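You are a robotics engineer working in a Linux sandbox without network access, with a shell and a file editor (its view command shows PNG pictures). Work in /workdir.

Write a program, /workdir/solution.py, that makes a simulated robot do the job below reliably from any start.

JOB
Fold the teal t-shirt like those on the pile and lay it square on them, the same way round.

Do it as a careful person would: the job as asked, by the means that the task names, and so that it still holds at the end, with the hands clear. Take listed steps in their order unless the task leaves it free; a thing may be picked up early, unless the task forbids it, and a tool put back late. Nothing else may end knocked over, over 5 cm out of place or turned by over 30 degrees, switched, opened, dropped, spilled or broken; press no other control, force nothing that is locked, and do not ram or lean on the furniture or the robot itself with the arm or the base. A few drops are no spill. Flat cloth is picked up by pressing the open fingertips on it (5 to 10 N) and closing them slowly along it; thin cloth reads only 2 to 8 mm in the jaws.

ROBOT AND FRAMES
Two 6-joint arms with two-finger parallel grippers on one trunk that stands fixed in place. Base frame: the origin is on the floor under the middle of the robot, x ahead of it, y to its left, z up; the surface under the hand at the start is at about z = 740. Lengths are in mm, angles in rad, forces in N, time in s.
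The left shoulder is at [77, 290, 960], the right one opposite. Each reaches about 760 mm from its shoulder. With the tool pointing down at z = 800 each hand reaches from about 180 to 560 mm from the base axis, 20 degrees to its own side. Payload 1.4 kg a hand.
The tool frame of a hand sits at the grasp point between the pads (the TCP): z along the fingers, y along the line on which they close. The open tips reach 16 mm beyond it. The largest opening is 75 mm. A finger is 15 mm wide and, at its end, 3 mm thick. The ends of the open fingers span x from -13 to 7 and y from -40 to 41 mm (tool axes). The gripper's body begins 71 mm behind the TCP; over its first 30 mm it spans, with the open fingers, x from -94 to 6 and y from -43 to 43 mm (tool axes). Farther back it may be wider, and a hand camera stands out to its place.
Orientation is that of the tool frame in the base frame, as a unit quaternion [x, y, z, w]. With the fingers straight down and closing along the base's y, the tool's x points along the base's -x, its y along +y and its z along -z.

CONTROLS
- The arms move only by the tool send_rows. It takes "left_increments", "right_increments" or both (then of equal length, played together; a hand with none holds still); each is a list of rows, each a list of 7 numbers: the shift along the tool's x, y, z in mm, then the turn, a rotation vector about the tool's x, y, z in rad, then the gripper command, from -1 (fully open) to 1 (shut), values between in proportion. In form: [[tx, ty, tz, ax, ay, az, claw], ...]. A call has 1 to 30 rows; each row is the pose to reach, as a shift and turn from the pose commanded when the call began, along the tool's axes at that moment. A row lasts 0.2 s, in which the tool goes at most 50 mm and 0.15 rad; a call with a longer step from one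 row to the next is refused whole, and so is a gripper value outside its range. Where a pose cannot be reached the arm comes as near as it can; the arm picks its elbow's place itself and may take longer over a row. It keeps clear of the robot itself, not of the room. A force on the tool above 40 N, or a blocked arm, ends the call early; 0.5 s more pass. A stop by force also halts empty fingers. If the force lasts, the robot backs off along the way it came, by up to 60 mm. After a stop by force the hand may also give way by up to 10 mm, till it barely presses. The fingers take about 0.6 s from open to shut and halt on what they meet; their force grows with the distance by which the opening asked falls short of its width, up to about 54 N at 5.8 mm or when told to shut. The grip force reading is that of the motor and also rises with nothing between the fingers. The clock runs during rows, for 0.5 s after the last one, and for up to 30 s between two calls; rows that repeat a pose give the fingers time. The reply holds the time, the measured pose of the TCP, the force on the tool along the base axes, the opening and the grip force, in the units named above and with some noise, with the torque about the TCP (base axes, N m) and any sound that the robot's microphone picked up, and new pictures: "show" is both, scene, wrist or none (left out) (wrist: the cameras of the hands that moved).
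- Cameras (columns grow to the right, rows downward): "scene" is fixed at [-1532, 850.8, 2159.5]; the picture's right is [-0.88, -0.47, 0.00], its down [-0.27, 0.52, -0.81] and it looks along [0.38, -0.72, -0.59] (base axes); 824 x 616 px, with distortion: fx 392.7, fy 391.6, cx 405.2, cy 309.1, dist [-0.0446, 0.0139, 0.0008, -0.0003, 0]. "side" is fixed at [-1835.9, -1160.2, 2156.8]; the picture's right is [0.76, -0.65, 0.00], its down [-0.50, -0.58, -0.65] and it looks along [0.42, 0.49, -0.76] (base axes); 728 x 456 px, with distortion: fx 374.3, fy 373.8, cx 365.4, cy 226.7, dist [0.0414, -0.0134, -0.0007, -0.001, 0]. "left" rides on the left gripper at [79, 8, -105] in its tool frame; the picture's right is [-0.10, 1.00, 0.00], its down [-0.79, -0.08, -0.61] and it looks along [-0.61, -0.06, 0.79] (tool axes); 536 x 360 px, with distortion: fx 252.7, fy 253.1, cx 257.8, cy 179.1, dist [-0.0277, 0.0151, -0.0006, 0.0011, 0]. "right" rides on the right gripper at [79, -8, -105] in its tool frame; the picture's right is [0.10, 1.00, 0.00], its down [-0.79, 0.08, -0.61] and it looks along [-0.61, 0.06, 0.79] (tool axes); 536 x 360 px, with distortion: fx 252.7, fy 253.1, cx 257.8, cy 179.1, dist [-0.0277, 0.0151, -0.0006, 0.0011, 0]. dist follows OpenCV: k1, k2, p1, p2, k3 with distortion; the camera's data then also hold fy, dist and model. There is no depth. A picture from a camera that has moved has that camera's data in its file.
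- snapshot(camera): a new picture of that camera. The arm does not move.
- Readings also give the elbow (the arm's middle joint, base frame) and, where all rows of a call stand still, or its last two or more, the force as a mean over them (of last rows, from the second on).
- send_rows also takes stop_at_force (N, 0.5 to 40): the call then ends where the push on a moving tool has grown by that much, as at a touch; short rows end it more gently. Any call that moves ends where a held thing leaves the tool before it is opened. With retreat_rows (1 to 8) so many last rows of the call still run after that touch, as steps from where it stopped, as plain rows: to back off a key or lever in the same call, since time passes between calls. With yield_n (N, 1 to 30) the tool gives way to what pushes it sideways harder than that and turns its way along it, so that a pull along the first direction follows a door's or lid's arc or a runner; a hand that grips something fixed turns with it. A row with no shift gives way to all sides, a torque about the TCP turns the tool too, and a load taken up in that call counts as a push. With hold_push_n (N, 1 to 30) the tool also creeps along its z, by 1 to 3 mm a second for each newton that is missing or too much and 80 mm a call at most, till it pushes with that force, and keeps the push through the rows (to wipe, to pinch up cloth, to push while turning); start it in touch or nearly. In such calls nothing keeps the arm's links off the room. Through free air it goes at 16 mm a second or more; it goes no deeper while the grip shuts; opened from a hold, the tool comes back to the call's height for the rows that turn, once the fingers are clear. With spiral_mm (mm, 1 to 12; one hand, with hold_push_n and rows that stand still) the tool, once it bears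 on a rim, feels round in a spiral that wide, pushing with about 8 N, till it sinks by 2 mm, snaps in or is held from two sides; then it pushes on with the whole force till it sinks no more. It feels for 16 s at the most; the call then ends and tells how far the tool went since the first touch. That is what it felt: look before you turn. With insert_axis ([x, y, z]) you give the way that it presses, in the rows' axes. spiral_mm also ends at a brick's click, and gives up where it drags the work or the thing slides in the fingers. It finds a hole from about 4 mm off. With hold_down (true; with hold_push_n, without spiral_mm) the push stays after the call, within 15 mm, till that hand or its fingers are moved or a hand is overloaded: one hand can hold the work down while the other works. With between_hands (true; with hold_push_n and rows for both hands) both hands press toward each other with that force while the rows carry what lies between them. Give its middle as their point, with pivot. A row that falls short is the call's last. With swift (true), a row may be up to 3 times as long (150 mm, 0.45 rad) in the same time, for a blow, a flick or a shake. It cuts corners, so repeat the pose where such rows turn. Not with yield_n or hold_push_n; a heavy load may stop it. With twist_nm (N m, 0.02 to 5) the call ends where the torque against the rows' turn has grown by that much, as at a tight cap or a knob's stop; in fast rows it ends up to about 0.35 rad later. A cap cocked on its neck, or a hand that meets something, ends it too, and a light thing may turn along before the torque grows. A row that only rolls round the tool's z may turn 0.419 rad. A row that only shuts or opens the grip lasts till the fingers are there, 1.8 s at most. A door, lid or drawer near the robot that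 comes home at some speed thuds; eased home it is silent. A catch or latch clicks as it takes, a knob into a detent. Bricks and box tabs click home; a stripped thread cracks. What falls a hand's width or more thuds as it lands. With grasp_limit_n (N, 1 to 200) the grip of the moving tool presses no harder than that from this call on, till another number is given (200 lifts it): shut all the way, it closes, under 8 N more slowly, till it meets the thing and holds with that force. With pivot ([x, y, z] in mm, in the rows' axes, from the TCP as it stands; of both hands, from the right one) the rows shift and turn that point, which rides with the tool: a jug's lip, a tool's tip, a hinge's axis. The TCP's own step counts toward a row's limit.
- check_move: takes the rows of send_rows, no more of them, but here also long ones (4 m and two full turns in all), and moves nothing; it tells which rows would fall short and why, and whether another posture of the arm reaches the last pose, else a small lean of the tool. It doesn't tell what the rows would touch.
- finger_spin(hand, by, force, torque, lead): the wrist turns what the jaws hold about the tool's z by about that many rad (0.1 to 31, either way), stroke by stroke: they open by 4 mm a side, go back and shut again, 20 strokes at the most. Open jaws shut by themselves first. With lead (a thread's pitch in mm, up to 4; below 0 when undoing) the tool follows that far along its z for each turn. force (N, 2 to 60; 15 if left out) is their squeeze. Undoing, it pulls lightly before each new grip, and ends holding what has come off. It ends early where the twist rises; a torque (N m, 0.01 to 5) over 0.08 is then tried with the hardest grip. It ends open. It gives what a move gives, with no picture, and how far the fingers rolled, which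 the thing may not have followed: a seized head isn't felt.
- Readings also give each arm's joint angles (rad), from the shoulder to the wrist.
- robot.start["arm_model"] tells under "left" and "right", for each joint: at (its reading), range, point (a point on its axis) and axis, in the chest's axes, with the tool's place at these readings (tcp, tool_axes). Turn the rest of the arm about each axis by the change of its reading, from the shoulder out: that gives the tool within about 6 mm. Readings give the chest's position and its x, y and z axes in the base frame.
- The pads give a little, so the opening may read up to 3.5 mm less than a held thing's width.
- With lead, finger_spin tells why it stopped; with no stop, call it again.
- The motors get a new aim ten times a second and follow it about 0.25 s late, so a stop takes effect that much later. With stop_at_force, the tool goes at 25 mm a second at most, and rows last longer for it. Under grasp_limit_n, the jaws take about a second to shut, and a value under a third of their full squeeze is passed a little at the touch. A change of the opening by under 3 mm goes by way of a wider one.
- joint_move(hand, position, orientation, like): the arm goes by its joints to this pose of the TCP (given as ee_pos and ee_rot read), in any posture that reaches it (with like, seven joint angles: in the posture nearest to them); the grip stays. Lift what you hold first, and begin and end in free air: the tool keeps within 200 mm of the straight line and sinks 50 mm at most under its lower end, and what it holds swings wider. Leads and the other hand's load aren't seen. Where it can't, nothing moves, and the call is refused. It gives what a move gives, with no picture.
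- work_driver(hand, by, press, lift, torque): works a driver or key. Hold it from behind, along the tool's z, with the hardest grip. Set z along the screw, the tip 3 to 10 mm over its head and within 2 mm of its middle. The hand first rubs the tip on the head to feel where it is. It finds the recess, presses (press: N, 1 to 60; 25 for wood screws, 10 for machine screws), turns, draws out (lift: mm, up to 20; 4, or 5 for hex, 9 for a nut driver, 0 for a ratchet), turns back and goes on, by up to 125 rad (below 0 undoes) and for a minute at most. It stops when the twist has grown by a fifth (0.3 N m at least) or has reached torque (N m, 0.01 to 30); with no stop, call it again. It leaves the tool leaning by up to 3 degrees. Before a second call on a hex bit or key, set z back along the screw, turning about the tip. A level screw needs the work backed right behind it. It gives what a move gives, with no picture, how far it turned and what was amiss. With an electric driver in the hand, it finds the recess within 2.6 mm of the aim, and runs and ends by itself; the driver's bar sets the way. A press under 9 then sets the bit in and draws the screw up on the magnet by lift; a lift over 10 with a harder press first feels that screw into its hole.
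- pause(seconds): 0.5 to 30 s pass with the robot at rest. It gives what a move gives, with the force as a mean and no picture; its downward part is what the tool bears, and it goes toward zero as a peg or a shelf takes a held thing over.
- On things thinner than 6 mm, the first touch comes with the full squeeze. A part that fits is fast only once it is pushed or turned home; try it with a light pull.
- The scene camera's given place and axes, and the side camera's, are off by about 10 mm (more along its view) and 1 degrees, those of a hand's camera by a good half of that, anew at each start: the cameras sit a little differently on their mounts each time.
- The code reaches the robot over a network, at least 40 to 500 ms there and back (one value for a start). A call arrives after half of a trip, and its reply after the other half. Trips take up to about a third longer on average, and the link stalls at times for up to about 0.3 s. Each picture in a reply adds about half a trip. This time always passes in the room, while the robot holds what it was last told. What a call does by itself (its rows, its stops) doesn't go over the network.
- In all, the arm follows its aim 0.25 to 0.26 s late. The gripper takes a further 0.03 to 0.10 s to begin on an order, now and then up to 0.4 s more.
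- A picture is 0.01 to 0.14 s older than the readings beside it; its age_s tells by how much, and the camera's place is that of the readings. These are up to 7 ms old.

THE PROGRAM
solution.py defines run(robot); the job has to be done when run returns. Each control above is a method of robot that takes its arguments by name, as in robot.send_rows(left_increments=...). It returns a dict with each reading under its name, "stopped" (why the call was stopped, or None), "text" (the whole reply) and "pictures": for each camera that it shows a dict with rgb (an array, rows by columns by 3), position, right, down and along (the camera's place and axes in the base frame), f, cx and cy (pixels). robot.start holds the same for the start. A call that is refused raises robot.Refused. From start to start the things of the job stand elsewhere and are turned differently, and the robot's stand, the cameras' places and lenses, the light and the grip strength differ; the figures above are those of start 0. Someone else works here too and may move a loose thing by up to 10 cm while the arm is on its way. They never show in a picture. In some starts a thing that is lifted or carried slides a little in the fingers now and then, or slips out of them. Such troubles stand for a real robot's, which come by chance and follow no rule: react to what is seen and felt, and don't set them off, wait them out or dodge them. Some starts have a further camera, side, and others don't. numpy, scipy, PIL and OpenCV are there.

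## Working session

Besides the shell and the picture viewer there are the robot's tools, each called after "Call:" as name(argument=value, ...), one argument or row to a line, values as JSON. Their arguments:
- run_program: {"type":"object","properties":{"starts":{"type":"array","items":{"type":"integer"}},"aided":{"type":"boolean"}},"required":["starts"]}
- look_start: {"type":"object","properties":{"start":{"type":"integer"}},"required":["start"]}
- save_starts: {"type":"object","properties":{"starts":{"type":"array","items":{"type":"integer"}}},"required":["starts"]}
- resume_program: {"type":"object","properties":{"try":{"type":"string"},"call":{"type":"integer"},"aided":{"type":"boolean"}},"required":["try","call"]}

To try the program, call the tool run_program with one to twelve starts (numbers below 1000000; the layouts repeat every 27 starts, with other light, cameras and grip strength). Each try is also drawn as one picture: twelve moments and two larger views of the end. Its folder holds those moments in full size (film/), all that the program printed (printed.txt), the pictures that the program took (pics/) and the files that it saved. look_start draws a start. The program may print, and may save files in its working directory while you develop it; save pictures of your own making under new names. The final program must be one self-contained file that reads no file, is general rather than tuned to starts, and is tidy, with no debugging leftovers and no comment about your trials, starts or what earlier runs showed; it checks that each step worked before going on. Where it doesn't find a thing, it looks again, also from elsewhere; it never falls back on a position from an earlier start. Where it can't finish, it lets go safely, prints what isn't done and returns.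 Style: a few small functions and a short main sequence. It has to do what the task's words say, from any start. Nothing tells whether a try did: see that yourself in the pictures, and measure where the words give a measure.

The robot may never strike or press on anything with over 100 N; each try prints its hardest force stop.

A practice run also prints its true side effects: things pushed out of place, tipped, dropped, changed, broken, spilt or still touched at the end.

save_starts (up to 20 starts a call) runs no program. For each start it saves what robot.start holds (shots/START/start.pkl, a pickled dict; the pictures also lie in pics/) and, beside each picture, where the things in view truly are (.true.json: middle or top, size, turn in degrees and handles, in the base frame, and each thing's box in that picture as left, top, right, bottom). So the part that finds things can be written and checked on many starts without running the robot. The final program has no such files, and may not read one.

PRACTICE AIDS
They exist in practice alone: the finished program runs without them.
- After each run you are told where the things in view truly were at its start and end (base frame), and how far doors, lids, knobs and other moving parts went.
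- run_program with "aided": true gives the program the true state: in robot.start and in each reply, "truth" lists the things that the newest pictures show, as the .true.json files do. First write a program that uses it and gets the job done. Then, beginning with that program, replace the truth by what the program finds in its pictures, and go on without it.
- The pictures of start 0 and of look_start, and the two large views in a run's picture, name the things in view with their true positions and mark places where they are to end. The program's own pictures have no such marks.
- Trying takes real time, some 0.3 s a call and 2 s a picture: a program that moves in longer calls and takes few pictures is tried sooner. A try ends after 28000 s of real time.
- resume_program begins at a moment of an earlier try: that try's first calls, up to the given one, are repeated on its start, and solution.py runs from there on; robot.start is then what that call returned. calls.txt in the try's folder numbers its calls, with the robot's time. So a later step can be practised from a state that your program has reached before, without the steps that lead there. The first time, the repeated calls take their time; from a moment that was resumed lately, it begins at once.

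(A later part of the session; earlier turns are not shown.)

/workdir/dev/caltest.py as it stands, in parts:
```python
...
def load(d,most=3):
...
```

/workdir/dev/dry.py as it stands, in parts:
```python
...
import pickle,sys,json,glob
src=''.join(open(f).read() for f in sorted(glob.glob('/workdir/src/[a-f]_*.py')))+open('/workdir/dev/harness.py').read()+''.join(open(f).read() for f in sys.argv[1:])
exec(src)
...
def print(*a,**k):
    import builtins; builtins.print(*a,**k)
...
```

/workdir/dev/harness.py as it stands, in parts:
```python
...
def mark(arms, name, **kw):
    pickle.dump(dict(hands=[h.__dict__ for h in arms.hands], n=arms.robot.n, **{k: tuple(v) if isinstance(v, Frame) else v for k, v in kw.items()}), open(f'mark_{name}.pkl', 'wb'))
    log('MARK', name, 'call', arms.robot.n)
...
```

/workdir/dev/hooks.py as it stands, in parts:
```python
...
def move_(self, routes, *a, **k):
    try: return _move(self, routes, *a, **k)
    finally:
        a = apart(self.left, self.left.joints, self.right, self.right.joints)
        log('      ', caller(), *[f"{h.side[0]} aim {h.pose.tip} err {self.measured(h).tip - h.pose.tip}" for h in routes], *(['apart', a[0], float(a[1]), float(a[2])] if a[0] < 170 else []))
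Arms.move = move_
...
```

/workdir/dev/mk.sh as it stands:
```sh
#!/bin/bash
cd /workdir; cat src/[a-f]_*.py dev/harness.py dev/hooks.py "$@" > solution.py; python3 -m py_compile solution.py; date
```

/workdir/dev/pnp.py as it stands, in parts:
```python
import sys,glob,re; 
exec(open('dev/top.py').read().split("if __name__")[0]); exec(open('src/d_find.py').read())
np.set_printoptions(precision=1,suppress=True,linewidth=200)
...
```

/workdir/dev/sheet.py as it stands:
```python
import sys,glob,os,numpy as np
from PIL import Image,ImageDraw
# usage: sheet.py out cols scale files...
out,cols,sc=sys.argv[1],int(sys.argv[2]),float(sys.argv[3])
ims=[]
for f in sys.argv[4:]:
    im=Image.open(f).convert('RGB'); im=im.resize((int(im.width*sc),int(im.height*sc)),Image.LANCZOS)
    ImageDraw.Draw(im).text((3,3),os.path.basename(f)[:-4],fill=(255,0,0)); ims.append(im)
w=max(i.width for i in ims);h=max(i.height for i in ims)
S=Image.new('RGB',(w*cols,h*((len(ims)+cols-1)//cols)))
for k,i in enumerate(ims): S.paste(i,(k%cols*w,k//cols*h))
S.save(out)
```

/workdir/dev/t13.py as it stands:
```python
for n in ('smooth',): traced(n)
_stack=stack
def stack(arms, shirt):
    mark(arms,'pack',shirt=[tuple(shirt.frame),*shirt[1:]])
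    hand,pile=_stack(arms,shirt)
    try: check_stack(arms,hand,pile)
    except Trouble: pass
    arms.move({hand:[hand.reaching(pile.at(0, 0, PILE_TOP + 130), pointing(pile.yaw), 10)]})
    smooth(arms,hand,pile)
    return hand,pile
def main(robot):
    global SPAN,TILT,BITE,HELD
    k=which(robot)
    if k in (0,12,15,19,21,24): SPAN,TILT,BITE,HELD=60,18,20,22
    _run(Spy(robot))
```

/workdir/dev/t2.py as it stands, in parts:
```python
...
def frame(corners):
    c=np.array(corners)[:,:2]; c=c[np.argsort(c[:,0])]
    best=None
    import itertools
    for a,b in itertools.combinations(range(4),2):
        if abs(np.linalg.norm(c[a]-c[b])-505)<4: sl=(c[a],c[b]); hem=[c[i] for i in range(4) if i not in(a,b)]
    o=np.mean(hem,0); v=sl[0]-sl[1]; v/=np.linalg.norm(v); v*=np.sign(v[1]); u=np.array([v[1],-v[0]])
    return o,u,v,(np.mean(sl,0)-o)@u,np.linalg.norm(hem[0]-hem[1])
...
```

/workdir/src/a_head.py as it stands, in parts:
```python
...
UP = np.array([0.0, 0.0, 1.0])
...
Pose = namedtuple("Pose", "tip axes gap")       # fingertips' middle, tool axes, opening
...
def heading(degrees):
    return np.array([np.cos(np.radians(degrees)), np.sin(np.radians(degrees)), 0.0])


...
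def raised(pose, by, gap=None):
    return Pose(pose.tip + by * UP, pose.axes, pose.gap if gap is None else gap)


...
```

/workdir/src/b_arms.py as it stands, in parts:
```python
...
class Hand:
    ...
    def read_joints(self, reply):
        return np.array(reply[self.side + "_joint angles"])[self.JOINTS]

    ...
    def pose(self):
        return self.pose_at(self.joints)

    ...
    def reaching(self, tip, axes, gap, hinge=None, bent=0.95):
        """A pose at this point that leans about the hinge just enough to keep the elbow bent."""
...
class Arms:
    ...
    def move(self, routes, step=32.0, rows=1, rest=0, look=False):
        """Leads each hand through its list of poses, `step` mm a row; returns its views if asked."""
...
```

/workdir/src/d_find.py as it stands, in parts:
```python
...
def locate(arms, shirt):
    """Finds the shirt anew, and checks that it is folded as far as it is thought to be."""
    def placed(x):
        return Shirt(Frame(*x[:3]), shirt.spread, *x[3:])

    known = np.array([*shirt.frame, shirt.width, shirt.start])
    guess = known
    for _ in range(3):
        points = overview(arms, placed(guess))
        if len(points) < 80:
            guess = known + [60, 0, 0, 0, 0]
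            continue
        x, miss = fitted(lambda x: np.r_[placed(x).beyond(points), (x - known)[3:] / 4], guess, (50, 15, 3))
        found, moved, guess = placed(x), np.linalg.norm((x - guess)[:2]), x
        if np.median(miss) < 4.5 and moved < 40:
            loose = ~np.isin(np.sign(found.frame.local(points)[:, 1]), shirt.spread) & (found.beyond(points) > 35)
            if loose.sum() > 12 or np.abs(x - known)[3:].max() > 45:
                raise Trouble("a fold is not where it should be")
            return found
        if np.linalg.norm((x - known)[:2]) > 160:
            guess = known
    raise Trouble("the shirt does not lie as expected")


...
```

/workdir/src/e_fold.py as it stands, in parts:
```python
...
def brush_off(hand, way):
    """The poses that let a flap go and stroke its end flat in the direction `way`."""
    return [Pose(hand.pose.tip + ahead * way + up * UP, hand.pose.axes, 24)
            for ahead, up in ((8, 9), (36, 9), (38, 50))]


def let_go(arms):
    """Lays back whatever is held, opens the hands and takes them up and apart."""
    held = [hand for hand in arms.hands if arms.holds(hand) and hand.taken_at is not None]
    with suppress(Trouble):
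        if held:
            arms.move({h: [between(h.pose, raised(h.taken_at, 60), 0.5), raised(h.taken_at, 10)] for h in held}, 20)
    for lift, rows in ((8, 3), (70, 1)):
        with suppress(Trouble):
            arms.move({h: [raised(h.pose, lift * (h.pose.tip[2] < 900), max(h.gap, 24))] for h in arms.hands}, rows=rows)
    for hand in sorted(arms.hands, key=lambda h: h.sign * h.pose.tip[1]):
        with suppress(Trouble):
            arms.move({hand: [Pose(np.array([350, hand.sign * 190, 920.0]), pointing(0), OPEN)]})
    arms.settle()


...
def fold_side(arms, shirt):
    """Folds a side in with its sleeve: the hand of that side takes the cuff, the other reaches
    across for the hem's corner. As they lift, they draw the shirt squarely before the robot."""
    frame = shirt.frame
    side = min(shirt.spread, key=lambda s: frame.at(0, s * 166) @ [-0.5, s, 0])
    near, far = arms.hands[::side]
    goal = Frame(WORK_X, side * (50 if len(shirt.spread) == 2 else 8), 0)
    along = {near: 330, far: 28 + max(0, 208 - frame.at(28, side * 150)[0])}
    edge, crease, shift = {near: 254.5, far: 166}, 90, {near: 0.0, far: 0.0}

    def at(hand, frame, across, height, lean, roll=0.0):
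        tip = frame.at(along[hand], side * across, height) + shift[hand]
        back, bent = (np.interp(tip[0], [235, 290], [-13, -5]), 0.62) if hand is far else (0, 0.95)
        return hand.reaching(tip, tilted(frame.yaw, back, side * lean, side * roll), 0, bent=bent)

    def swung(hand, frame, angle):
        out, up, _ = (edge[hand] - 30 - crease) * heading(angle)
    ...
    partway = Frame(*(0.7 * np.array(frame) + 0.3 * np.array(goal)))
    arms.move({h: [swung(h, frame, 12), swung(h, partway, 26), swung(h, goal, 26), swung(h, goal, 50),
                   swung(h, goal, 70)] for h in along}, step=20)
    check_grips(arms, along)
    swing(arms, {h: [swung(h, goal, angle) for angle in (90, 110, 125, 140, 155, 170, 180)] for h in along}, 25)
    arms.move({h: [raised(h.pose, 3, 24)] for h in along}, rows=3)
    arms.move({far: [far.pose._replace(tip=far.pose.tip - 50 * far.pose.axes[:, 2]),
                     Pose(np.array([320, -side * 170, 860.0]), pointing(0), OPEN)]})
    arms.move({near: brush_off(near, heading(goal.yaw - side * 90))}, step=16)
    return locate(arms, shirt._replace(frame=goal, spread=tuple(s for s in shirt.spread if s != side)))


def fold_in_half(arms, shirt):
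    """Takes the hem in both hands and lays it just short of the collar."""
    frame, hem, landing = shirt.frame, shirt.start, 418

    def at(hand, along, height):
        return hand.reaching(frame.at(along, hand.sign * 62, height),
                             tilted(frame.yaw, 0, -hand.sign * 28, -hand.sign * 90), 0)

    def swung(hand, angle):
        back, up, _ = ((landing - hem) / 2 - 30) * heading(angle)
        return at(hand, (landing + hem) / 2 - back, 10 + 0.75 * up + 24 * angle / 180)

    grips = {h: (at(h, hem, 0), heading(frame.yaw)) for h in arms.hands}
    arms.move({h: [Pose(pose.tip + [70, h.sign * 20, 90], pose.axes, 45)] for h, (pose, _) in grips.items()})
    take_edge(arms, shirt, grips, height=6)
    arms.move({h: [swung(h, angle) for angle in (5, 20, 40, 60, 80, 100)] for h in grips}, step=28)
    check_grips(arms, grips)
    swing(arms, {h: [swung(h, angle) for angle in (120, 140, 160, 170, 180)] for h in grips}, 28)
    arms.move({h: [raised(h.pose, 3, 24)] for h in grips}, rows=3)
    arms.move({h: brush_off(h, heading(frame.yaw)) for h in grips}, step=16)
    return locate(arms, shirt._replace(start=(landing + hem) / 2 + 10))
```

```bash
cd /workdir; python3 dev/sheet.py dev/s.png 2 1.0 runs/023_start19/v19_locate_l.png runs/023_start19/v20_locate_r.png $(ls runs/023_start25/v*_locate_l.png | tail -1) $(ls runs/023_start25/v*_locate_r.png | tail -1); python3 - <<'E'
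import pickle,numpy as np,glob
np.set_printoptions(precision=2,suppress=True)
for f in ['runs/023_start19/v19_locate_l.pkl','runs/023_start19/v15_locate_l.pkl',sorted(glob.glob('runs/023_start25/v*_locate_l.pkl'))[-1]]:
    c,rgb,s=pickle.load(open(f,'rb')); print(f,c[2],c[3])
E
grep -A3 '^> locate' runs/023_start25/log.txt | tail -3 | cut -c1-250
```

```text
runs/023_start19/v19_locate_l.pkl [[ 0.99 -0.06 -0.09]
 [-0.1  -0.79 -0.61]
 [-0.04  0.61 -0.79]] [ 469.69  249.69 1056.44]
runs/023_start19/v15_locate_l.pkl [[ 1.   -0.07 -0.07]
 [-0.1  -0.78 -0.62]
 [-0.02  0.62 -0.78]] [ 433.05  263.38 1054.61]
runs/023_start25/v19_locate_l.pkl [[ 0.99 -0.11 -0.06]
 [-0.13 -0.78 -0.61]
 [ 0.02  0.61 -0.79]] [ 478.92  236.39 1043.3 ]
[56] send_rows t=156.4 real 3 l:[471.7, 171.9, 943.7] F[3.4, -1.0, 0.7] w75.2 r:[545.7, -184.9, 944.4] F[3.4, 0.9, -0.1] w74.4
       locate l aim [470.5 166.6 930. ] err [ 0.1 -0.2 -2.5] r aim [ 541.4 -185.3  930. ] err [-2.2  0.6 -6.1]
    fit locate ['[212.3  -5.7  -0.9 192.6 219.1]', 'miss[1.  3.8 6. ]']
```

View /workdir/dev/s.png

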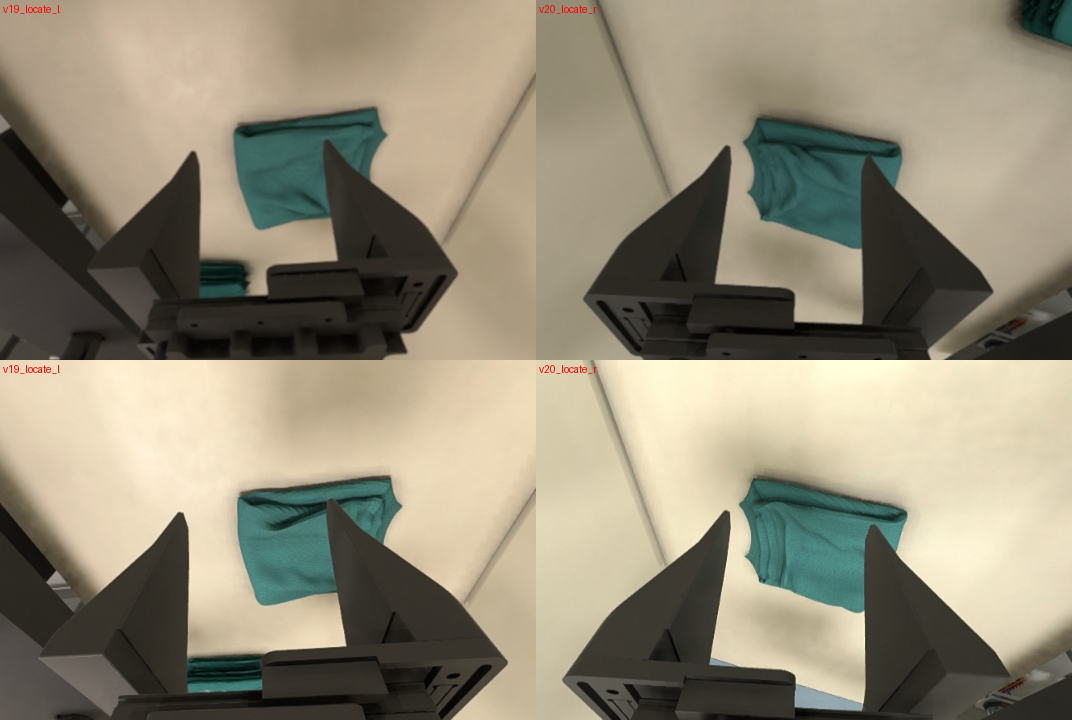

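```bash
cd /workdir; grep -H 'fit locate' runs/02[13]_*/log.txt | sed 's/runs.//; s/.log.txt: *fit locate//' | awk -F'miss\\[' '{split($2,a,/[ \]]+/); n=0; for(i in a) if(a[i]!="" && a[i]!="'"'"'" ) v[++n]=a[i]; print $1, $2}' | python3 -c "
import sys,re
rows=[]
for l in sys.stdin:
    m=re.findall(r'[-\d.]+',l.split(\"', '\")[-1]); rows.append((float(m[1]),float(m[0]),float(m[2]),l.strip()))
rows.sort(reverse=True)
for r in rows[:25]: print(r[3])
print(len(rows))"
```

```text
023_start21 ['[212.5  22.4  -1.6 187.4  16.3]', '  1.5 65.4 93.5]']
023_start21 ['[212.4  21.8  -1.5 187.5  16.3]', '  1.7 65.1 93.2]']
023_start24 ['[209.9  -9.6  -0.3 198.2  15.7]', '  1.6 60.5 98.8]']
023_start21 ['[213.4  22.   -1.8 190.2  16.3]', '  1.8 59.8 94.4]']
023_start24 ['[209.7 -10.2  -0.3 197.9  15.7]', '  1.5 59.8 98.2]']
023_start24 ['[209.8  -9.7  -0.3 198.   15.7]', '  1.5 59.5 98.8]']
023_start19 ['[177.2 -17.6   3.1 214.7 228.4]', '  2.1 26.8 34.2]']
021_start13 ['[229.3   8.8  10.9 186.    0. ]', '  1.2 20.8 31.9]']
021_start12 ['[233.7 -26.8  22.9 186.    0. ]', '  1.2 19.3 30. ]']
021_start13 ['[229.1   8.8  10.9 186.    0. ]', '  1.3 18.9 28.6]']
021_start12 ['[234.2 -26.7  22.9 186.    0. ]', '  1.2 17.4 24. ]']
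021_start12 ['[234.4 -27.1  23.  186.    0. ]', '  1.3 17.  25.4]']
021_start13 ['[230.3   8.9  11.  186.    0. ]', '  1.1 16.3 21.8]']
021_start23 ['[233.9  75.7  11.5 186.    0. ]', '  1.7 15.7 25.4]']
021_start19 ['[181.6 -22.    2.2 209.  228.3]', '  1.6 15.3 23.6]']
021_start21 ['[236.8 -37.9   6.4 186.    0. ]', '  1.6 13.3 19.8]']
023_start23 ['[228.3  79.8  10.8 186.    0. ]', '  1.4 13.3 20.1]']
023_start21 ['[235.1 -38.9   6.4 186.    0. ]', '  1.3 13.3 19.2]']
023_start22 ['[231.8  50.7  -3.8 186.    0. ]', '  1.3 13.  22.8]']
023_start25 ['[231.4  22.4  -1.6 186.    0. ]', '  1.5 12.9 24.3]']
021_start22 ['[229.5  45.7  -3.3 186.    0. ]', '  1.3 12.7 21.4]']
021_start21 ['[238.1 -36.5   6.4 186.    0. ]', '  1.5 12.  18.4]']
023_start0 ['[230.1  75.   -9.  186.    0. ]', '  1.7 11.6 21.8]']
023_start13 ['[213.  -23.7   1.4 201.6  23.2]', '  2.2 10.9 23.7]']
023_start3 ['[220.7  -8.4  -0.6 209.7  14.2]', '  1.5 10.9 19.9]']
103
```

```bash
cd /workdir; python3 - <<'E'
import re
p='src/e_fold.py'; s=open(p).read()
s=s.replace('''    return [Pose(hand.pose.tip + ahead * way + up * UP, hand.pose.axes, 24)
            for ahead, up in ((8, 9), (36, 9), (38, 50))]''','''    return [hand.reaching(hand.pose.tip + ahead * way + up * UP, hand.pose.axes, 24)
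            for ahead, up in ((8, 9), (36, 9), (30, 50))]''')
s=s.replace('''    arms.move({h: [raised(h.pose, 3, 24)] for h in grips}, rows=3)
    arms.move({h: brush_off(h, heading(frame.yaw)) for h in grips}, step=16)
''','''    arms.move({h: [raised(h.pose, 3, 24)] for h in grips}, rows=3)
    with suppress(Trouble):
        arms.move({h: brush_off(h, heading(frame.yaw)) for h in grips}, step=16)
''')
s=s.replace('''    arms.move({near: brush_off(near, heading(goal.yaw - side * 90))}, step=16)
''','''    with suppress(Trouble):
        arms.move({near: brush_off(near, heading(goal.yaw - side * 90))}, step=16)
''')
s=s.replace("{near: 254.5, far: 166}, 90,","{near: 254.5, far: 166}, 87,")
open(p,'w').write(s)
p='src/d_find.py'; s=open(p).read()
s=s.replace("if np.median(miss) < 4.5 and moved < 40:","if np.median(miss) < 4.5 and np.percentile(miss, 90) < 35 and moved < 40:")
open(p,'w').write(s)
p='dev/harness.py'; s=open(p).read()
s=s.replace("hands=[h.__dict__ for h in arms.hands]","hands=[dict(h.__dict__, taken_at=None) for h in arms.hands]")
open(p,'w').write(s)
p='dev/hooks.py'; s=open(p).read()
s=s.replace("""*(['apart', a[0]""","""*[f"POSTURE {h.side} {np.round(h.read_joints(self.reply), 2).tolist()} {np.round(h.joints, 2).tolist()}" for h in routes if np.abs(h.read_joints(self.reply) - h.joints).max() > 0.15], *(['apart', a[0]""")
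open(p,'w').write(s)
E
cat /tmp/t13d.py; E=1 K="[0,19,21,24]" python3 dev/dry.py /tmp/t13d.py dev/t13.py | cut -c1-600
```

```text
traced=lambda n:None
   l(239,-85)+3   r(532,-206)+7   r(268,102)+3   l(572,191)+11   l(253,70)-0   r(253,-54)-0   r(478,8)+180 [199.  70.  -6.] [ 400. -393.   18.]  elbow:draw_out:623=0.88 elbow:overview:460=0.85 elbow:fold_side:656=0.59 elbow:take_edge:570=0.72 elbow:take_edge:572=0.89 elbow:take_edge:576=0.8 elbow:fold_side:659=0.9
   l(303,-83)+3   r(619,-71)+12   r(268,102)+3   l(572,191)+11   l(253,70)-0   r(253,-54)-0   r(478,8)+1819 [210.  52.  19.] [ 284. -314.  -13.]  elbow:overview:460=0.85 elbow:fold_side:656=0.64 elbow:take_edge:570=0.76 elbow:take_edge:576=0.87
   r(236,119)+1   l(528,242)+7   l(268,-102)+3   r(572,-191)+11   l(253,54)-0   r(253,-70)-0   r(478,-8)+1821 [226. -35.   7.] [ 441. -473.  -17.]  elbow:fold_side:652=0.68 elbow:take_edge:570=0.73 elbow:take_edge:572=0.8 elbow:press:543=0.81 elbow:take_edge:576=0.86 elbow:fold_side:656=0.7 elbow:overview:460=0.87 elbow:check_stack:49=0.86 elbow:stack:892=0.86 elbow:smooth:763=0.84 elbow:smooth:766=0.84
   l(267,35)+3   r(557,-93)+13   r(268,102)+3   l(572,191)+11   l(253,70)-0   r(253,-54)-0   r(478,8)+1824 [260. 190.  -8.] [ 442. -328.   24.]  elbow:fold_side:656=0.6 elbow:take_edge:570=0.71 elbow:take_edge:572=0.86 elbow:press:543=0.88 elbow:take_edge:576=0.71 elbow:fold_side:659=0.85 elbow:overview:460=0.85 elbow:smooth:763=0.85 elbow:smooth:766=0.85
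```

```bash
cd /workdir; dev/mk.sh dev/t13.py
```

```text
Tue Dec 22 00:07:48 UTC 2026
```

Call:
run_program(
  starts=[0,3,12,25,15,13,19,20,21,22,23,24],
  aided=true,
)

```text
start 0: the program ran to its end; ended at 198 s after 85 calls; force stops 0; side effects: none; picture: runs/024_start0/film.png
truly, at the start (base frame, mm): teal t-shirt middle [437.0, 44.0, 742.0]; folded teal t-shirt middle [410.0, -393.0, 792.0], turned -72.0 degrees; folded teal t-shirt middle [421.0, -392.0, 771.0], turned -71.0 degrees; folded teal t-shirt middle [413.0, -387.0, 750.0], turned -73.0 degrees
truly, at the end (base frame, mm): teal t-shirt middle [429.0, -391.0, 819.0]; folded teal t-shirt middle [410.0, -393.0, 792.0], turned -72.0 degrees; folded teal t-shirt middle [421.0, -392.0, 771.0], turned -71.0 degrees; folded teal t-shirt middle [413.0, -387.0, 750.0], turned -73.0 degrees

start 3: the program ran to its end; ended at 193 s after 79 calls; force stops 0; side effects: none; picture: runs/024_start3/film.png
truly, at the start (base frame, mm): teal t-shirt middle [488.0, 110.0, 742.0]; folded teal t-shirt middle [469.0, -346.0, 792.0], turned -104.0 degrees; folded teal t-shirt middle [478.0, -356.0, 771.0], turned -103.0 degrees; folded teal t-shirt middle [473.0, -347.0, 750.0], turned -105.0 degrees
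truly, at the end (base frame, mm): teal t-shirt middle [461.0, -335.0, 817.0]; folded teal t-shirt middle [469.0, -346.0, 792.0], turned -104.0 degrees; folded teal t-shirt middle [478.0, -356.0, 771.0], turned -103.0 degrees; folded teal t-shirt middle [473.0, -347.0, 750.0], turned -105.0 degrees

start 12: the program ran to its end; ended at 196 s after 81 calls; force stops 0; side effects: none; picture: runs/024_start12/film.png
truly, at the start (base frame, mm): teal t-shirt middle [443.0, 75.0, 742.0]; folded teal t-shirt middle [417.0, -407.0, 792.0], turned -85.0 degrees; folded teal t-shirt middle [430.0, -403.0, 771.0], turned -83.0 degrees; folded teal t-shirt middle [423.0, -400.0, 750.0], turned -86.0 degrees
truly, at the end (base frame, mm): teal t-shirt middle [545.0, -34.0, 752.0]; folded teal t-shirt middle [417.0, -407.0, 792.0], turned -85.0 degrees; folded teal t-shirt middle [430.0, -403.0, 771.0], turned -83.0 degrees; folded teal t-shirt middle [423.0, -400.0, 750.0], turned -86.0 degrees
Trying again: the right hand does not reach [ 380. -480.  990.].
Trying again: the right hand does not reach [ 380. -480.  990.].
Trying again: the right hand does not reach [ 380. -480.  990.].
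Not done: the shirt is folded but does not lie square on the pile (the right hand does not reach [ 380. -480.  990.]).

start 25: the program ran to its end; ended at 225 s after 83 calls; force stops 0; side effects: none; picture: runs/024_start25/film.png
truly, at the start (base frame, mm): teal t-shirt middle [443.0, 22.0, 742.0]; folded teal t-shirt middle [356.0, -409.0, 792.0], turned -95.0 degrees; folded teal t-shirt middle [366.0, -415.0, 771.0], turned -94.0 degrees; folded teal t-shirt middle [360.0, -412.0, 750.0], turned -97.0 degrees
truly, at the end (base frame, mm): teal t-shirt middle [546.0, -13.0, 751.0]; folded teal t-shirt middle [356.0, -409.0, 792.0], turned -95.0 degrees; folded teal t-shirt middle [366.0, -415.0, 771.0], turned -94.0 degrees; folded teal t-shirt middle [360.0, -412.0, 750.0], turned -97.0 degrees
Trying again: the right hand does not reach [ 380. -480.  990.].
Trying again: the right hand does not reach [ 380. -480.  990.].
Trying again: the right hand does not reach [ 380. -480.  990.].
Not done: the shirt is folded but does not lie square on the pile (the right hand does not reach [ 380. -480.  990.]).

start 15: the program ran to its end; ended at 182 s after 81 calls; force stops 0; side effects: none; picture: runs/024_start15/film.png
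truly, at the start (base frame, mm): teal t-shirt middle [441.0, 37.0, 742.0]; folded teal t-shirt middle [309.0, -431.0, 792.0], turned -82.0 degrees; folded teal t-shirt middle [321.0, -426.0, 771.0], turned -81.0 degrees; folded teal t-shirt middle [315.0, -422.0, 750.0], turned -83.0 degrees
truly, at the end (base frame, mm): teal t-shirt middle [539.0, -11.0, 752.0]; folded teal t-shirt middle [309.0, -431.0, 792.0], turned -82.0 degrees; folded teal t-shirt middle [321.0, -426.0, 771.0], turned -81.0 degrees; folded teal t-shirt middle [315.0, -422.0, 750.0], turned -83.0 degrees
Trying again: the right hand does not reach [ 380. -480.  990.].
Trying again: the right hand does not reach [ 380. -480.  990.].
Trying again: the right hand does not reach [ 380. -480.  990.].
Not done: the shirt is folded but does not lie square on the pile (the right hand does not reach [ 380. -480.  990.]).

start 13: the program ran to its end; ended at 207 s after 87 calls; force stops 0; side effects: none; picture: runs/024_start13/film.png
truly, at the start (base frame, mm): teal t-shirt middle [424.0, 61.0, 742.0]; folded teal t-shirt middle [365.0, -415.0, 792.0], turned -122.0 degrees; folded teal t-shirt middle [370.0, -418.0, 771.0], turned -121.0 degrees; folded teal t-shirt middle [367.0, -410.0, 750.0], turned -124.0 degrees
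truly, at the end (base frame, mm): teal t-shirt middle [374.0, -399.0, 816.0]; folded teal t-shirt middle [365.0, -414.0, 792.0], turned -122.0 degrees; folded teal t-shirt middle [370.0, -418.0, 771.0], turned -121.0 degrees; folded teal t-shirt middle [368.0, -410.0, 750.0], turned -124.0 degrees

start 19: the program ran to its end; ended at 222 s after 96 calls; force stops 0; side effects: none; picture: runs/024_start19/film.png
truly, at the start (base frame, mm): teal t-shirt middle [438.0, 126.0, 742.0]; folded teal t-shirt middle [294.0, -314.0, 792.0], turned -103.0 degrees; folded teal t-shirt middle [303.0, -325.0, 771.0], turned -102.0 degrees; folded teal t-shirt middle [298.0, -316.0, 750.0], turned -104.0 degrees
truly, at the end (base frame, mm): teal t-shirt middle [293.0, -345.0, 814.0]; folded teal t-shirt middle [294.0, -314.0, 792.0], turned -103.0 degrees; folded teal t-shirt middle [303.0, -325.0, 771.0], turned -102.0 degrees; folded teal t-shirt middle [298.0, -316.0, 750.0], turned -104.0 degrees
Not done: the shirt is folded but does not lie square on the pile (the print does not lie uppermost in the middle of the pile).

start 20: the program ran to its end; ended at 179 s after 76 calls; force stops 0; side effects: none; picture: runs/024_start20/film.png
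truly, at the start (base frame, mm): teal t-shirt middle [485.0, 80.0, 742.0]; folded teal t-shirt middle [453.0, -431.0, 792.0], turned -68.0 degrees; folded teal t-shirt middle [463.0, -432.0, 771.0], turned -67.0 degrees; folded teal t-shirt middle [456.0, -428.0, 750.0], turned -69.0 degrees
truly, at the end (base frame, mm): teal t-shirt middle [445.0, -415.0, 817.0]; folded teal t-shirt middle [452.0, -431.0, 792.0], turned -68.0 degrees; folded teal t-shirt middle [463.0, -432.0, 771.0], turned -67.0 degrees; folded teal t-shirt middle [456.0, -428.0, 750.0], turned -69.0 degrees

start 21: the program ran to its end; ended at 223 s after 84 calls; force stops 0; side effects: none; picture: runs/024_start21/film.png
truly, at the start (base frame, mm): teal t-shirt middle [464.0, -8.0, 742.0]; folded teal t-shirt middle [451.0, -473.0, 792.0], turned -107.0 degrees; folded teal t-shirt middle [459.0, -481.0, 771.0], turned -106.0 degrees; folded teal t-shirt middle [454.0, -472.0, 750.0], turned -109.0 degrees
truly, at the end (base frame, mm): teal t-shirt middle [458.0, -462.0, 818.0]; folded teal t-shirt middle [451.0, -473.0, 792.0], turned -107.0 degrees; folded teal t-shirt middle [459.0, -481.0, 771.0], turned -106.0 degrees; folded teal t-shirt middle [454.0, -472.0, 750.0], turned -109.0 degrees

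start 22: the program ran to its end; ended at 197 s after 84 calls; force stops 0; side effects: none; picture: runs/024_start22/film.png
truly, at the start (base frame, mm): teal t-shirt middle [433.0, 41.0, 742.0]; folded teal t-shirt middle [420.0, -397.0, 792.0], turned -63.0 degrees; folded teal t-shirt middle [429.0, -398.0, 771.0], turned -62.0 degrees; folded teal t-shirt middle [422.0, -396.0, 750.0], turned -64.0 degrees
truly, at the end (base frame, mm): teal t-shirt middle [558.0, -14.0, 752.0]; folded teal t-shirt middle [420.0, -397.0, 792.0], turned -63.0 degrees; folded teal t-shirt middle [429.0, -398.0, 771.0], turned -62.0 degrees; folded teal t-shirt middle [422.0, -396.0, 750.0], turned -64.0 degrees
Trying again: the right hand does not reach [ 380. -480.  990.].
Trying again: the right hand does not reach [ 380. -480.  990.].
Trying again: the right hand does not reach [ 380. -480.  990.].
Not done: the shirt is folded but does not lie square on the pile (the right hand does not reach [ 380. -480.  990.]).

start 23: the program ran to its end; ended at 202 s after 86 calls; force stops 0; side effects: none; picture: runs/024_start23/film.png
truly, at the start (base frame, mm): teal t-shirt middle [437.0, 130.0, 742.0]; folded teal t-shirt middle [281.0, -313.0, 792.0], turned -93.0 degrees; folded teal t-shirt middle [292.0, -317.0, 771.0], turned -92.0 degrees; folded teal t-shirt middle [286.0, -313.0, 750.0], turned -95.0 degrees
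truly, at the end (base frame, mm): teal t-shirt middle [281.0, -307.0, 816.0]; folded teal t-shirt middle [281.0, -312.0, 792.0], turned -93.0 degrees; folded teal t-shirt middle [292.0, -317.0, 771.0], turned -92.0 degrees; folded teal t-shirt middle [286.0, -313.0, 750.0], turned -95.0 degrees

start 24: the program ran to its end; ended at 231 s after 96 calls; force stops 0; side effects: none; picture: runs/024_start24/film.png
truly, at the start (base frame, mm): teal t-shirt middle [497.0, 159.0, 742.0]; folded teal t-shirt middle [452.0, -328.0, 792.0], turned -66.0 degrees; folded teal t-shirt middle [462.0, -330.0, 771.0], turned -65.0 degrees; folded teal t-shirt middle [455.0, -326.0, 750.0], turned -67.0 degrees
truly, at the end (base frame, mm): teal t-shirt middle [583.0, -338.0, 785.0]; folded teal t-shirt middle [452.0, -328.0, 792.0], turned -66.0 degrees; folded teal t-shirt middle [462.0, -330.0, 771.0], turned -65.0 degrees; folded teal t-shirt middle [455.0, -326.0, 750.0], turned -67.0 degrees
Trying again: the fingers did not find the table.
Not done: the shirt is folded but does not lie square on the pile (the shirt does not lie as expected).
```

```bash
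cd /workdir; for k in 0 3 13 19 20 21 23 24; do echo "== $k"; grep -E '^(<|!) *(find_pile|carry_over|check_stack|smooth|lay_down|hang_up)|^<!|^!|POSTURE' runs/024_start$k/log.txt | cut -c1-200; grep truth runs/024_start$k/log.txt | tail -2 | cut -c1-220; done; F=""; for k in 0 3 13 19 20 21 23 24; do F="$F $(ls runs/024_start$k/v*check_stack*.png)"; done; python3 dev/sheet.py dev/s.png 4 0.7 $F
```

```text
== 0
< find_pile ['right', '[ 398.6 -390.9   18.9]']
< hang_up None
< carry_over [ 398.6 -390.9   18.9]
< lay_down None
< check_stack None
< smooth None
< check_stack None
    truth {'centre': [427.0, -390.0, 822.0], 'corners': [[362.0, -493.0, 820.0], [541.0, -430.0, 813.0], [501.0, -290.0, 805.0], [316.0, -346.0, 813.0]], 'top_z': 851.0}
    truth {'centre': [429.0, -391.0, 819.0], 'corners': [[363.0, -495.0, 815.0], [546.0, -439.0, 801.0], [502.0, -287.0, 805.0], [317.0, -345.0, 814.0]], 'top_z': 846.0}
== 3
< find_pile ['right', '[ 470.1 -344.5  -12.7]']
< hang_up None
< carry_over [ 470.1 -344.5  -12.7]
< lay_down None
< check_stack None
< smooth None
< check_stack None
    truth {'centre': [460.0, -345.0, 820.0], 'corners': [[562.0, -426.0, 821.0], [584.0, -299.0, 813.0], [407.0, -239.0, 824.0], [365.0, -425.0, 821.0]], 'top_z': 856.0}
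    truth {'centre': [461.0, -335.0, 817.0], 'corners': [[559.0, -423.0, 822.0], [584.0, -276.0, 810.0], [402.0, -232.0, 821.0], [361.0, -419.0, 816.0]], 'top_z': 847.0}
== 13
< find_pile ['right', '[ 355.1 -411.9  -31.6]']
< hang_up None
< carry_over [ 355.1 -411.9  -31.6]
< lay_down None
< check_stack None
< smooth None
< check_stack None
    truth {'centre': [362.0, -415.0, 819.0], 'corners': [[408.0, -544.0, 810.0], [493.0, -421.0, 803.0], [343.0, -299.0, 811.0], [244.0, -452.0, 816.0]], 'top_z': 854.0}
    truth {'centre': [374.0, -399.0, 816.0], 'corners': [[406.0, -544.0, 809.0], [511.0, -388.0, 791.0], [365.0, -285.0, 822.0], [250.0, -440.0, 819.0]], 'top_z': 843.0}
== 19
< find_pile ['right', '[ 291.1 -315.3   -9.7]']
< hang_up None
< carry_over [ 291.1 -315.3   -9.7]
< lay_down None
< check_stack None
< smooth None
<! check_stack the print does not lie uppermost in the middle of the pile
! Not done: the shirt is folded but does not lie square on the pile (the print does not lie uppermost in the middle of the pile).
    truth {'centre': [298.0, -328.0, 818.0], 'corners': [[393.0, -435.0, 804.0], [422.0, -254.0, 808.0], [218.0, -228.0, 822.0], [201.0, -403.0, 823.0]], 'top_z': 845.0}
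    truth {'centre': [293.0, -345.0, 814.0], 'corners': [[384.0, -445.0, 777.0], [421.0, -255.0, 808.0], [216.0, -240.0, 825.0], [193.0, -417.0, 800.0]], 'top_z': 845.0}
== 20
< find_pile ['right', '[ 437.4 -433.2   21.8]']
< hang_up None
< carry_over [ 437.4 -433.2   21.8]
< lay_down None
< check_stack None
< smooth None
< check_stack None
    truth {'centre': [451.0, -433.0, 820.0], 'corners': [[418.0, -550.0, 825.0], [587.0, -459.0, 805.0], [536.0, -340.0, 817.0], [338.0, -390.0, 823.0]], 'top_z': 861.0}
    truth {'centre': [445.0, -415.0, 817.0], 'corners': [[416.0, -538.0, 825.0], [586.0, -460.0, 805.0], [513.0, -303.0, 806.0], [328.0, -386.0, 814.0]], 'top_z': 844.0}
== 21
< find_pile ['right', '[ 433.1 -466.7  -17. ]']
< hang_up None
< carry_over [ 433.1 -466.7  -17. ]
< lay_down None
< check_stack None
< smooth None
< check_stack None
    truth {'centre': [455.0, -468.0, 820.0], 'corners': [[545.0, -559.0, 809.0], [579.0, -438.0, 810.0], [404.0, -376.0, 813.0], [334.0, -523.0, 822.0]], 'top_z': 854.0}
    truth {'centre': [458.0, -462.0, 818.0], 'corners': [[547.0, -556.0, 808.0], [585.0, -421.0, 802.0], [415.0, -361.0, 813.0], [335.0, -519.0, 823.0]], 'top_z': 849.0}
== 23
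< find_pile ['right', '[ 274.4 -312.1   -3.8]']
< hang_up None
< carry_over [ 274.4 -312.1   -3.8]
< lay_down None
< check_stack None
< smooth None
< check_stack None
    truth {'centre': [280.0, -315.0, 818.0], 'corners': [[380.0, -393.0, 804.0], [406.0, -268.0, 802.0], [213.0, -218.0, 820.0], [168.0, -388.0, 809.0]], 'top_z': 846.0}
    truth {'centre': [281.0, -307.0, 816.0], 'corners': [[388.0, -390.0, 803.0], [406.0, -236.0, 813.0], [209.0, -213.0, 813.0], [168.0, -385.0, 809.0]], 'top_z': 843.0}
== 24
< find_pile ['right', '[ 439.2 -331.7   24. ]']
< hang_up None
< carry_over [ 548.2 -349.7   23.6]
< lay_down None
<! check_stack the shirt hangs over the pile's edge
<! press the fingers did not find the table
<! smooth the fingers did not find the table
! Trying again: the fingers did not find the table.
<! locate the shirt does not lie as expected
! Not done: the shirt is folded but does not lie square on the pile (the shirt does not lie as expected).
    truth {'centre': [583.0, -338.0, 785.0], 'corners': [[542.0, -439.0, 768.0], [724.0, -393.0, 745.0], [583.0, -206.0, 746.0], [461.0, -355.0, 822.0]], 'top_z': 841.0}
    truth {'centre': [583.0, -338.0, 785.0], 'corners': [[542.0, -439.0, 768.0], [724.0, -394.0, 745.0], [582.0, -206.0, 746.0], [461.0, -354.0, 823.0]], 'top_z': 841.0}
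```

View /workdir/dev/s.png

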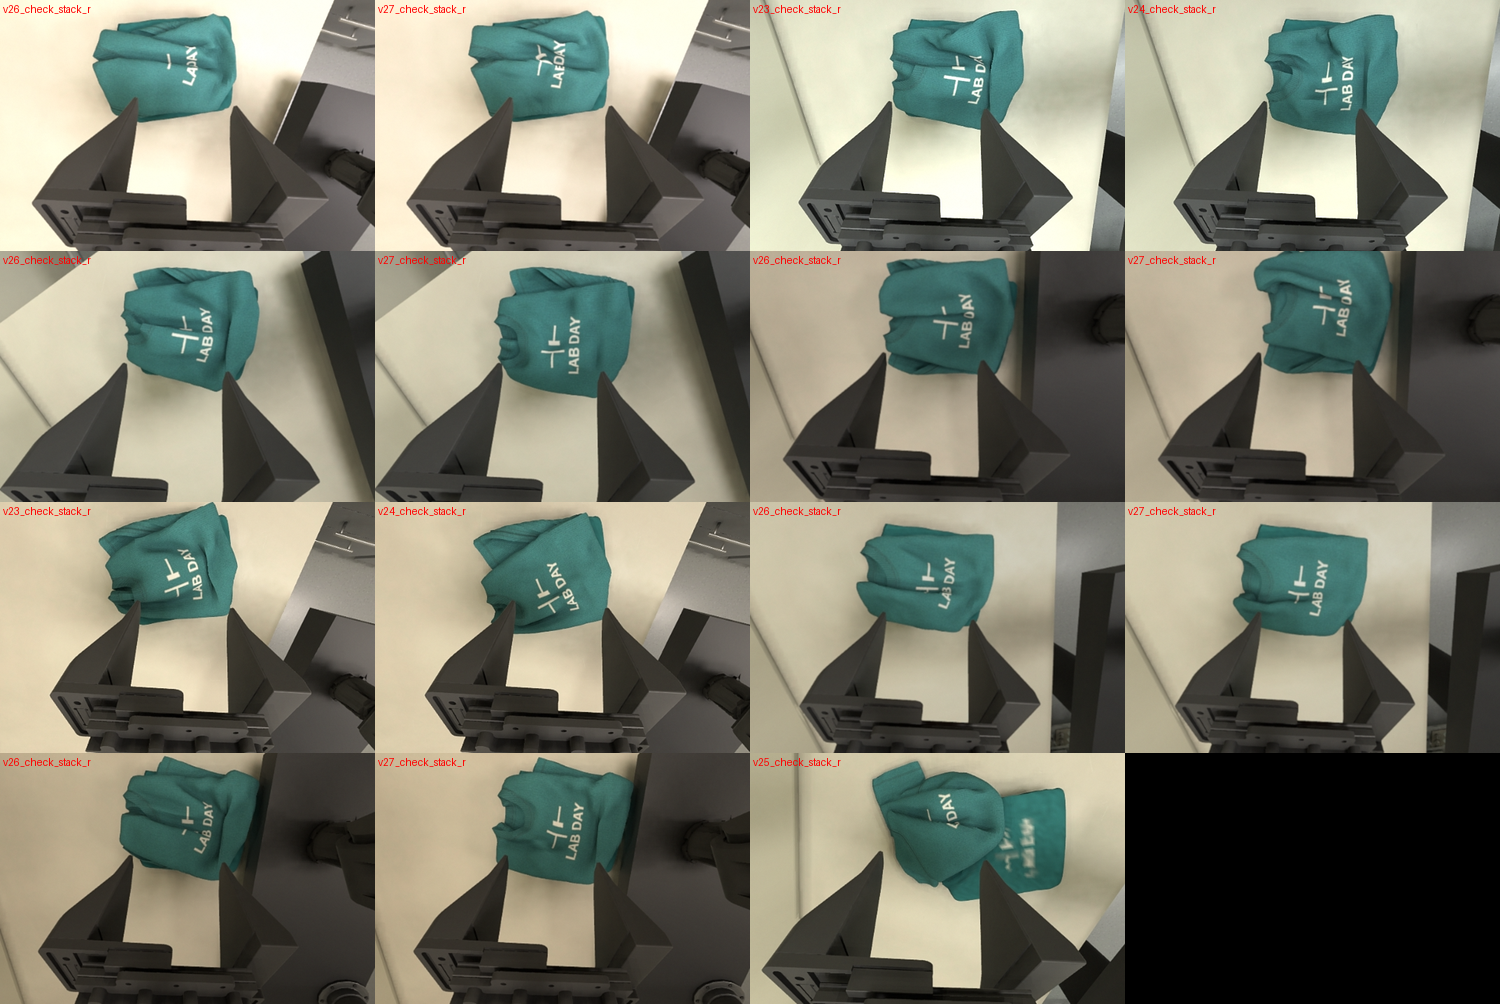

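```bash
cd /workdir; F=""; for k in 0 3 13 19 20 21 23 24; do F="$F $(ls runs/024_start$k/v*carry_over*.png | head -1)"; done; python3 dev/sheet.py dev/s.png 4 0.7 $F; grep MARK runs/024_*/log.txt; sed -n '/> hang_up/,/< lay_down/p' runs/024_start0/log.txt | cut -c1-200; cat dev/t12.py | head -40
```

```text
runs/024_start0/log.txt:MARK pack call 58
runs/024_start12/log.txt:MARK pack call 54
runs/024_start12/log.txt:MARK pack call 61
runs/024_start12/log.txt:MARK pack call 68
runs/024_start12/log.txt:MARK pack call 75
runs/024_start13/log.txt:MARK pack call 58
runs/024_start15/log.txt:MARK pack call 54
runs/024_start15/log.txt:MARK pack call 61
runs/024_start15/log.txt:MARK pack call 68
runs/024_start15/log.txt:MARK pack call 75
runs/024_start19/log.txt:MARK pack call 61
runs/024_start20/log.txt:MARK pack call 47
runs/024_start21/log.txt:MARK pack call 55
runs/024_start22/log.txt:MARK pack call 57
runs/024_start22/log.txt:MARK pack call 64
runs/024_start22/log.txt:MARK pack call 71
runs/024_start22/log.txt:MARK pack call 78
runs/024_start23/log.txt:MARK pack call 56
runs/024_start24/log.txt:MARK pack call 53
runs/024_start25/log.txt:MARK pack call 56
runs/024_start25/log.txt:MARK pack call 63
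runs/024_start25/log.txt:MARK pack call 70
runs/024_start25/log.txt:MARK pack call 77
runs/024_start3/log.txt:MARK pack call 49
> hang_up
[61] send_rows t=139.9 real 3 l:[409.3, 394.1, 933.2] F[2.5, 0.4, 0.3] w75.1 r:[448.8, 7.1, 909.3] F[-2.0, -2.3, -0.2] w60.7
       hang_up r aim [442.9  -1.9 890. ] err [ 0.7  2.6 -2.2] l aim [400. 390. 920.] err [-0.5 -0.6 -3.9]
> take_edge
[62] send_rows t=141.5 real 3 r:[466.0, 4.6, 820.7] F[-0.7, -0.1, 0.8] w60.7
       take_edge r aim [462.5  -2.2 801.3] err [-2.9 -0.6 -1.5]
    fit edge_shift ['[-3.4  0. ]', 'miss[0.6 1.2 1.7]']
[63] send_rows t=142.8 real 2 r:[462.4, 4.9, 789.7] F[0.2, -0.2, 1.2] w60.7
       take_edge r aim [459.1  -2.1 769.3] err [-4.2 -0.5 -0.7]
> press
[64] send_rows t=143.9 real 11 r:[463.0, 5.1, 769.8] F[-1.4, 0.3, 5.4] w60.7
       press r aim [459.1  -2.1 747.3] err [-3.6 -0.5  1.8]
< press {'r': 2.0}
[65] send_rows t=146.5 real 58 r:[466.0, 6.2, 764.6] F[0.1, -0.8, 5.5] w3.7
       take_edge r aim [459.5  -2.1 738. ] err [-0.6  0.6  6.1]
< take_edge {'r': '[-3.4  0.   0. ]'}
[66] send_rows t=147.5 real 23 r:[474.3, 5.5, 783.4] F[-0.8, -0.1, -1.8] w3.7
       hang_up r aim [467.9  -2.3 765. ] err [-0.8  1.1 -2.5]
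[67] send_rows t=150.4 real 64 r:[489.5, 5.1, 996.0] F[2.4, 2.3, -0.1] w3.6
       hang_up r aim [492.9  -2.6 985. ] err [ -2.5   3.8 -11. ]
< hang_up None
> carry_over
[68] send_rows t=157.5 real 179 r:[573.2, -343.1, 1036.8] F[-2.8, 0.7, -2.1] w3.6
       carry_over r aim [ 573.6 -331.  1014. ] err [-3.4 -3.8 -0.3]
[69] send_rows t=159.3 real 37 r:[494.4, -369.1, 1033.5] F[3.0, -0.9, 1.3] w3.6
       carry_over r aim [ 483.7 -361.8 1014. ] err [ 3.9  0.1 -2.3]
< carry_over [ 398.6 -390.9   18.9]
> lay_down
[70] send_rows t=163.2 real 78 r:[464.9, -378.1, 943.4] F[3.6, -0.7, 0.5] w3.6
       lay_down r aim [ 455.3 -371.5  927. ] err [-1.5  2.  -5.1]
[71] send_rows t=166.5 real 76 r:[316.8, -434.1, 833.2] F[1.5, 0.4, 1.0] w3.6
       lay_down r aim [ 315.3 -419.4  817. ] err [-2.4  2.3 -2.3]
[72] send_rows t=167.7 real 25 r:[315.7, -432.5, 832.7] F[0.1, -0.4, -1.6] w30.3
       lay_down r aim [ 315.3 -419.4  819. ] err [-4.   5.  -5.1]
[73] send_rows t=169.5 real 15 r:[301.7, -445.4, 894.4] F[-0.4, -0.5, -1.3] w30.3
       lay_down r aim [ 291.7 -427.5  872. ] err [ 4.9 -2.6  1.1]
[74] send_rows t=174.0 real 7 r:[409.9, -395.4, 952.3] F[-2.3, 0.8, -1.9] w9.0
       lay_down r aim [ 398.6 -390.9  932. ] err [-1.3  0.6 -0. ]
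< lay_down None
import re
def main(robot):
    arms=Arms(robot); L,R=arms.hands
    def chk(goals):
        rows={}
        for h,p in goals.items():
            tcp,ax=h.sent; out=[]
            for q in (raised(p,60),p):
                t=q.tip-TIP*q.axes[:,2]; out.append([*(ax.T@(t-tcp)).tolist(),*(ax.T@turn_between(ax,q.axes)).tolist(),0.0])
            rows[h.side+'_increments']=out
        t=robot.check_move(**rows)['text']
        m=re.findall(r'row (\d)[^;]*?would meet (the robot.s body|the other arm); short by ([\d.]+)',t)
        if m: return ''.join(('B' if 'body' in w else 'A')+str(int(float(s))) for r,w,s in m if r=='2') or 'r1'
        return '.' if 'short' not in t or 'no row' in t or 'none' in t else 'x'+''.join(re.findall(r'short by (\d+)',t)[-1:])
    arms.move({L:[Pose(np.array([430,400,920.]),pointing(0),45)]})
    arms.move({R:[Pose(np.array([310,40,820.]),tilted(0,-9,-3),45)]})
    log(robot.check_move(right_increments=[[0,0,10,0,0,0,0]])['text'])
    for y in (90,110,130,150):
        for x in (215,235,255,275,295):
            log('hem y',y,'x',x,*[f"{b}:{chk({R:Pose(np.array([x,y,728.]),tilted(0,b,-2),45)})}" for b in (0,-4,-8,-12,-16)])
    arms.move({R:[Pose(np.array([300,-90,850.]),tilted(0,0,28,90),45)]})
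    arms.move({L:[Pose(np.array([300,90,850.]),tilted(0,0,-28,-90),45)]})
    for y in (-40,-20,0,20):
        for x in (190,200,210,220,230):
            log('half y',y,'x',x,*[f"{b}:{chk({h:Pose(np.array([x,y+h.sign*62,732.]),tilted(0,b,-h.sign*28,-h.sign*90),45) for h in (L,R)})}" for b in (0,-5,-10)])
```

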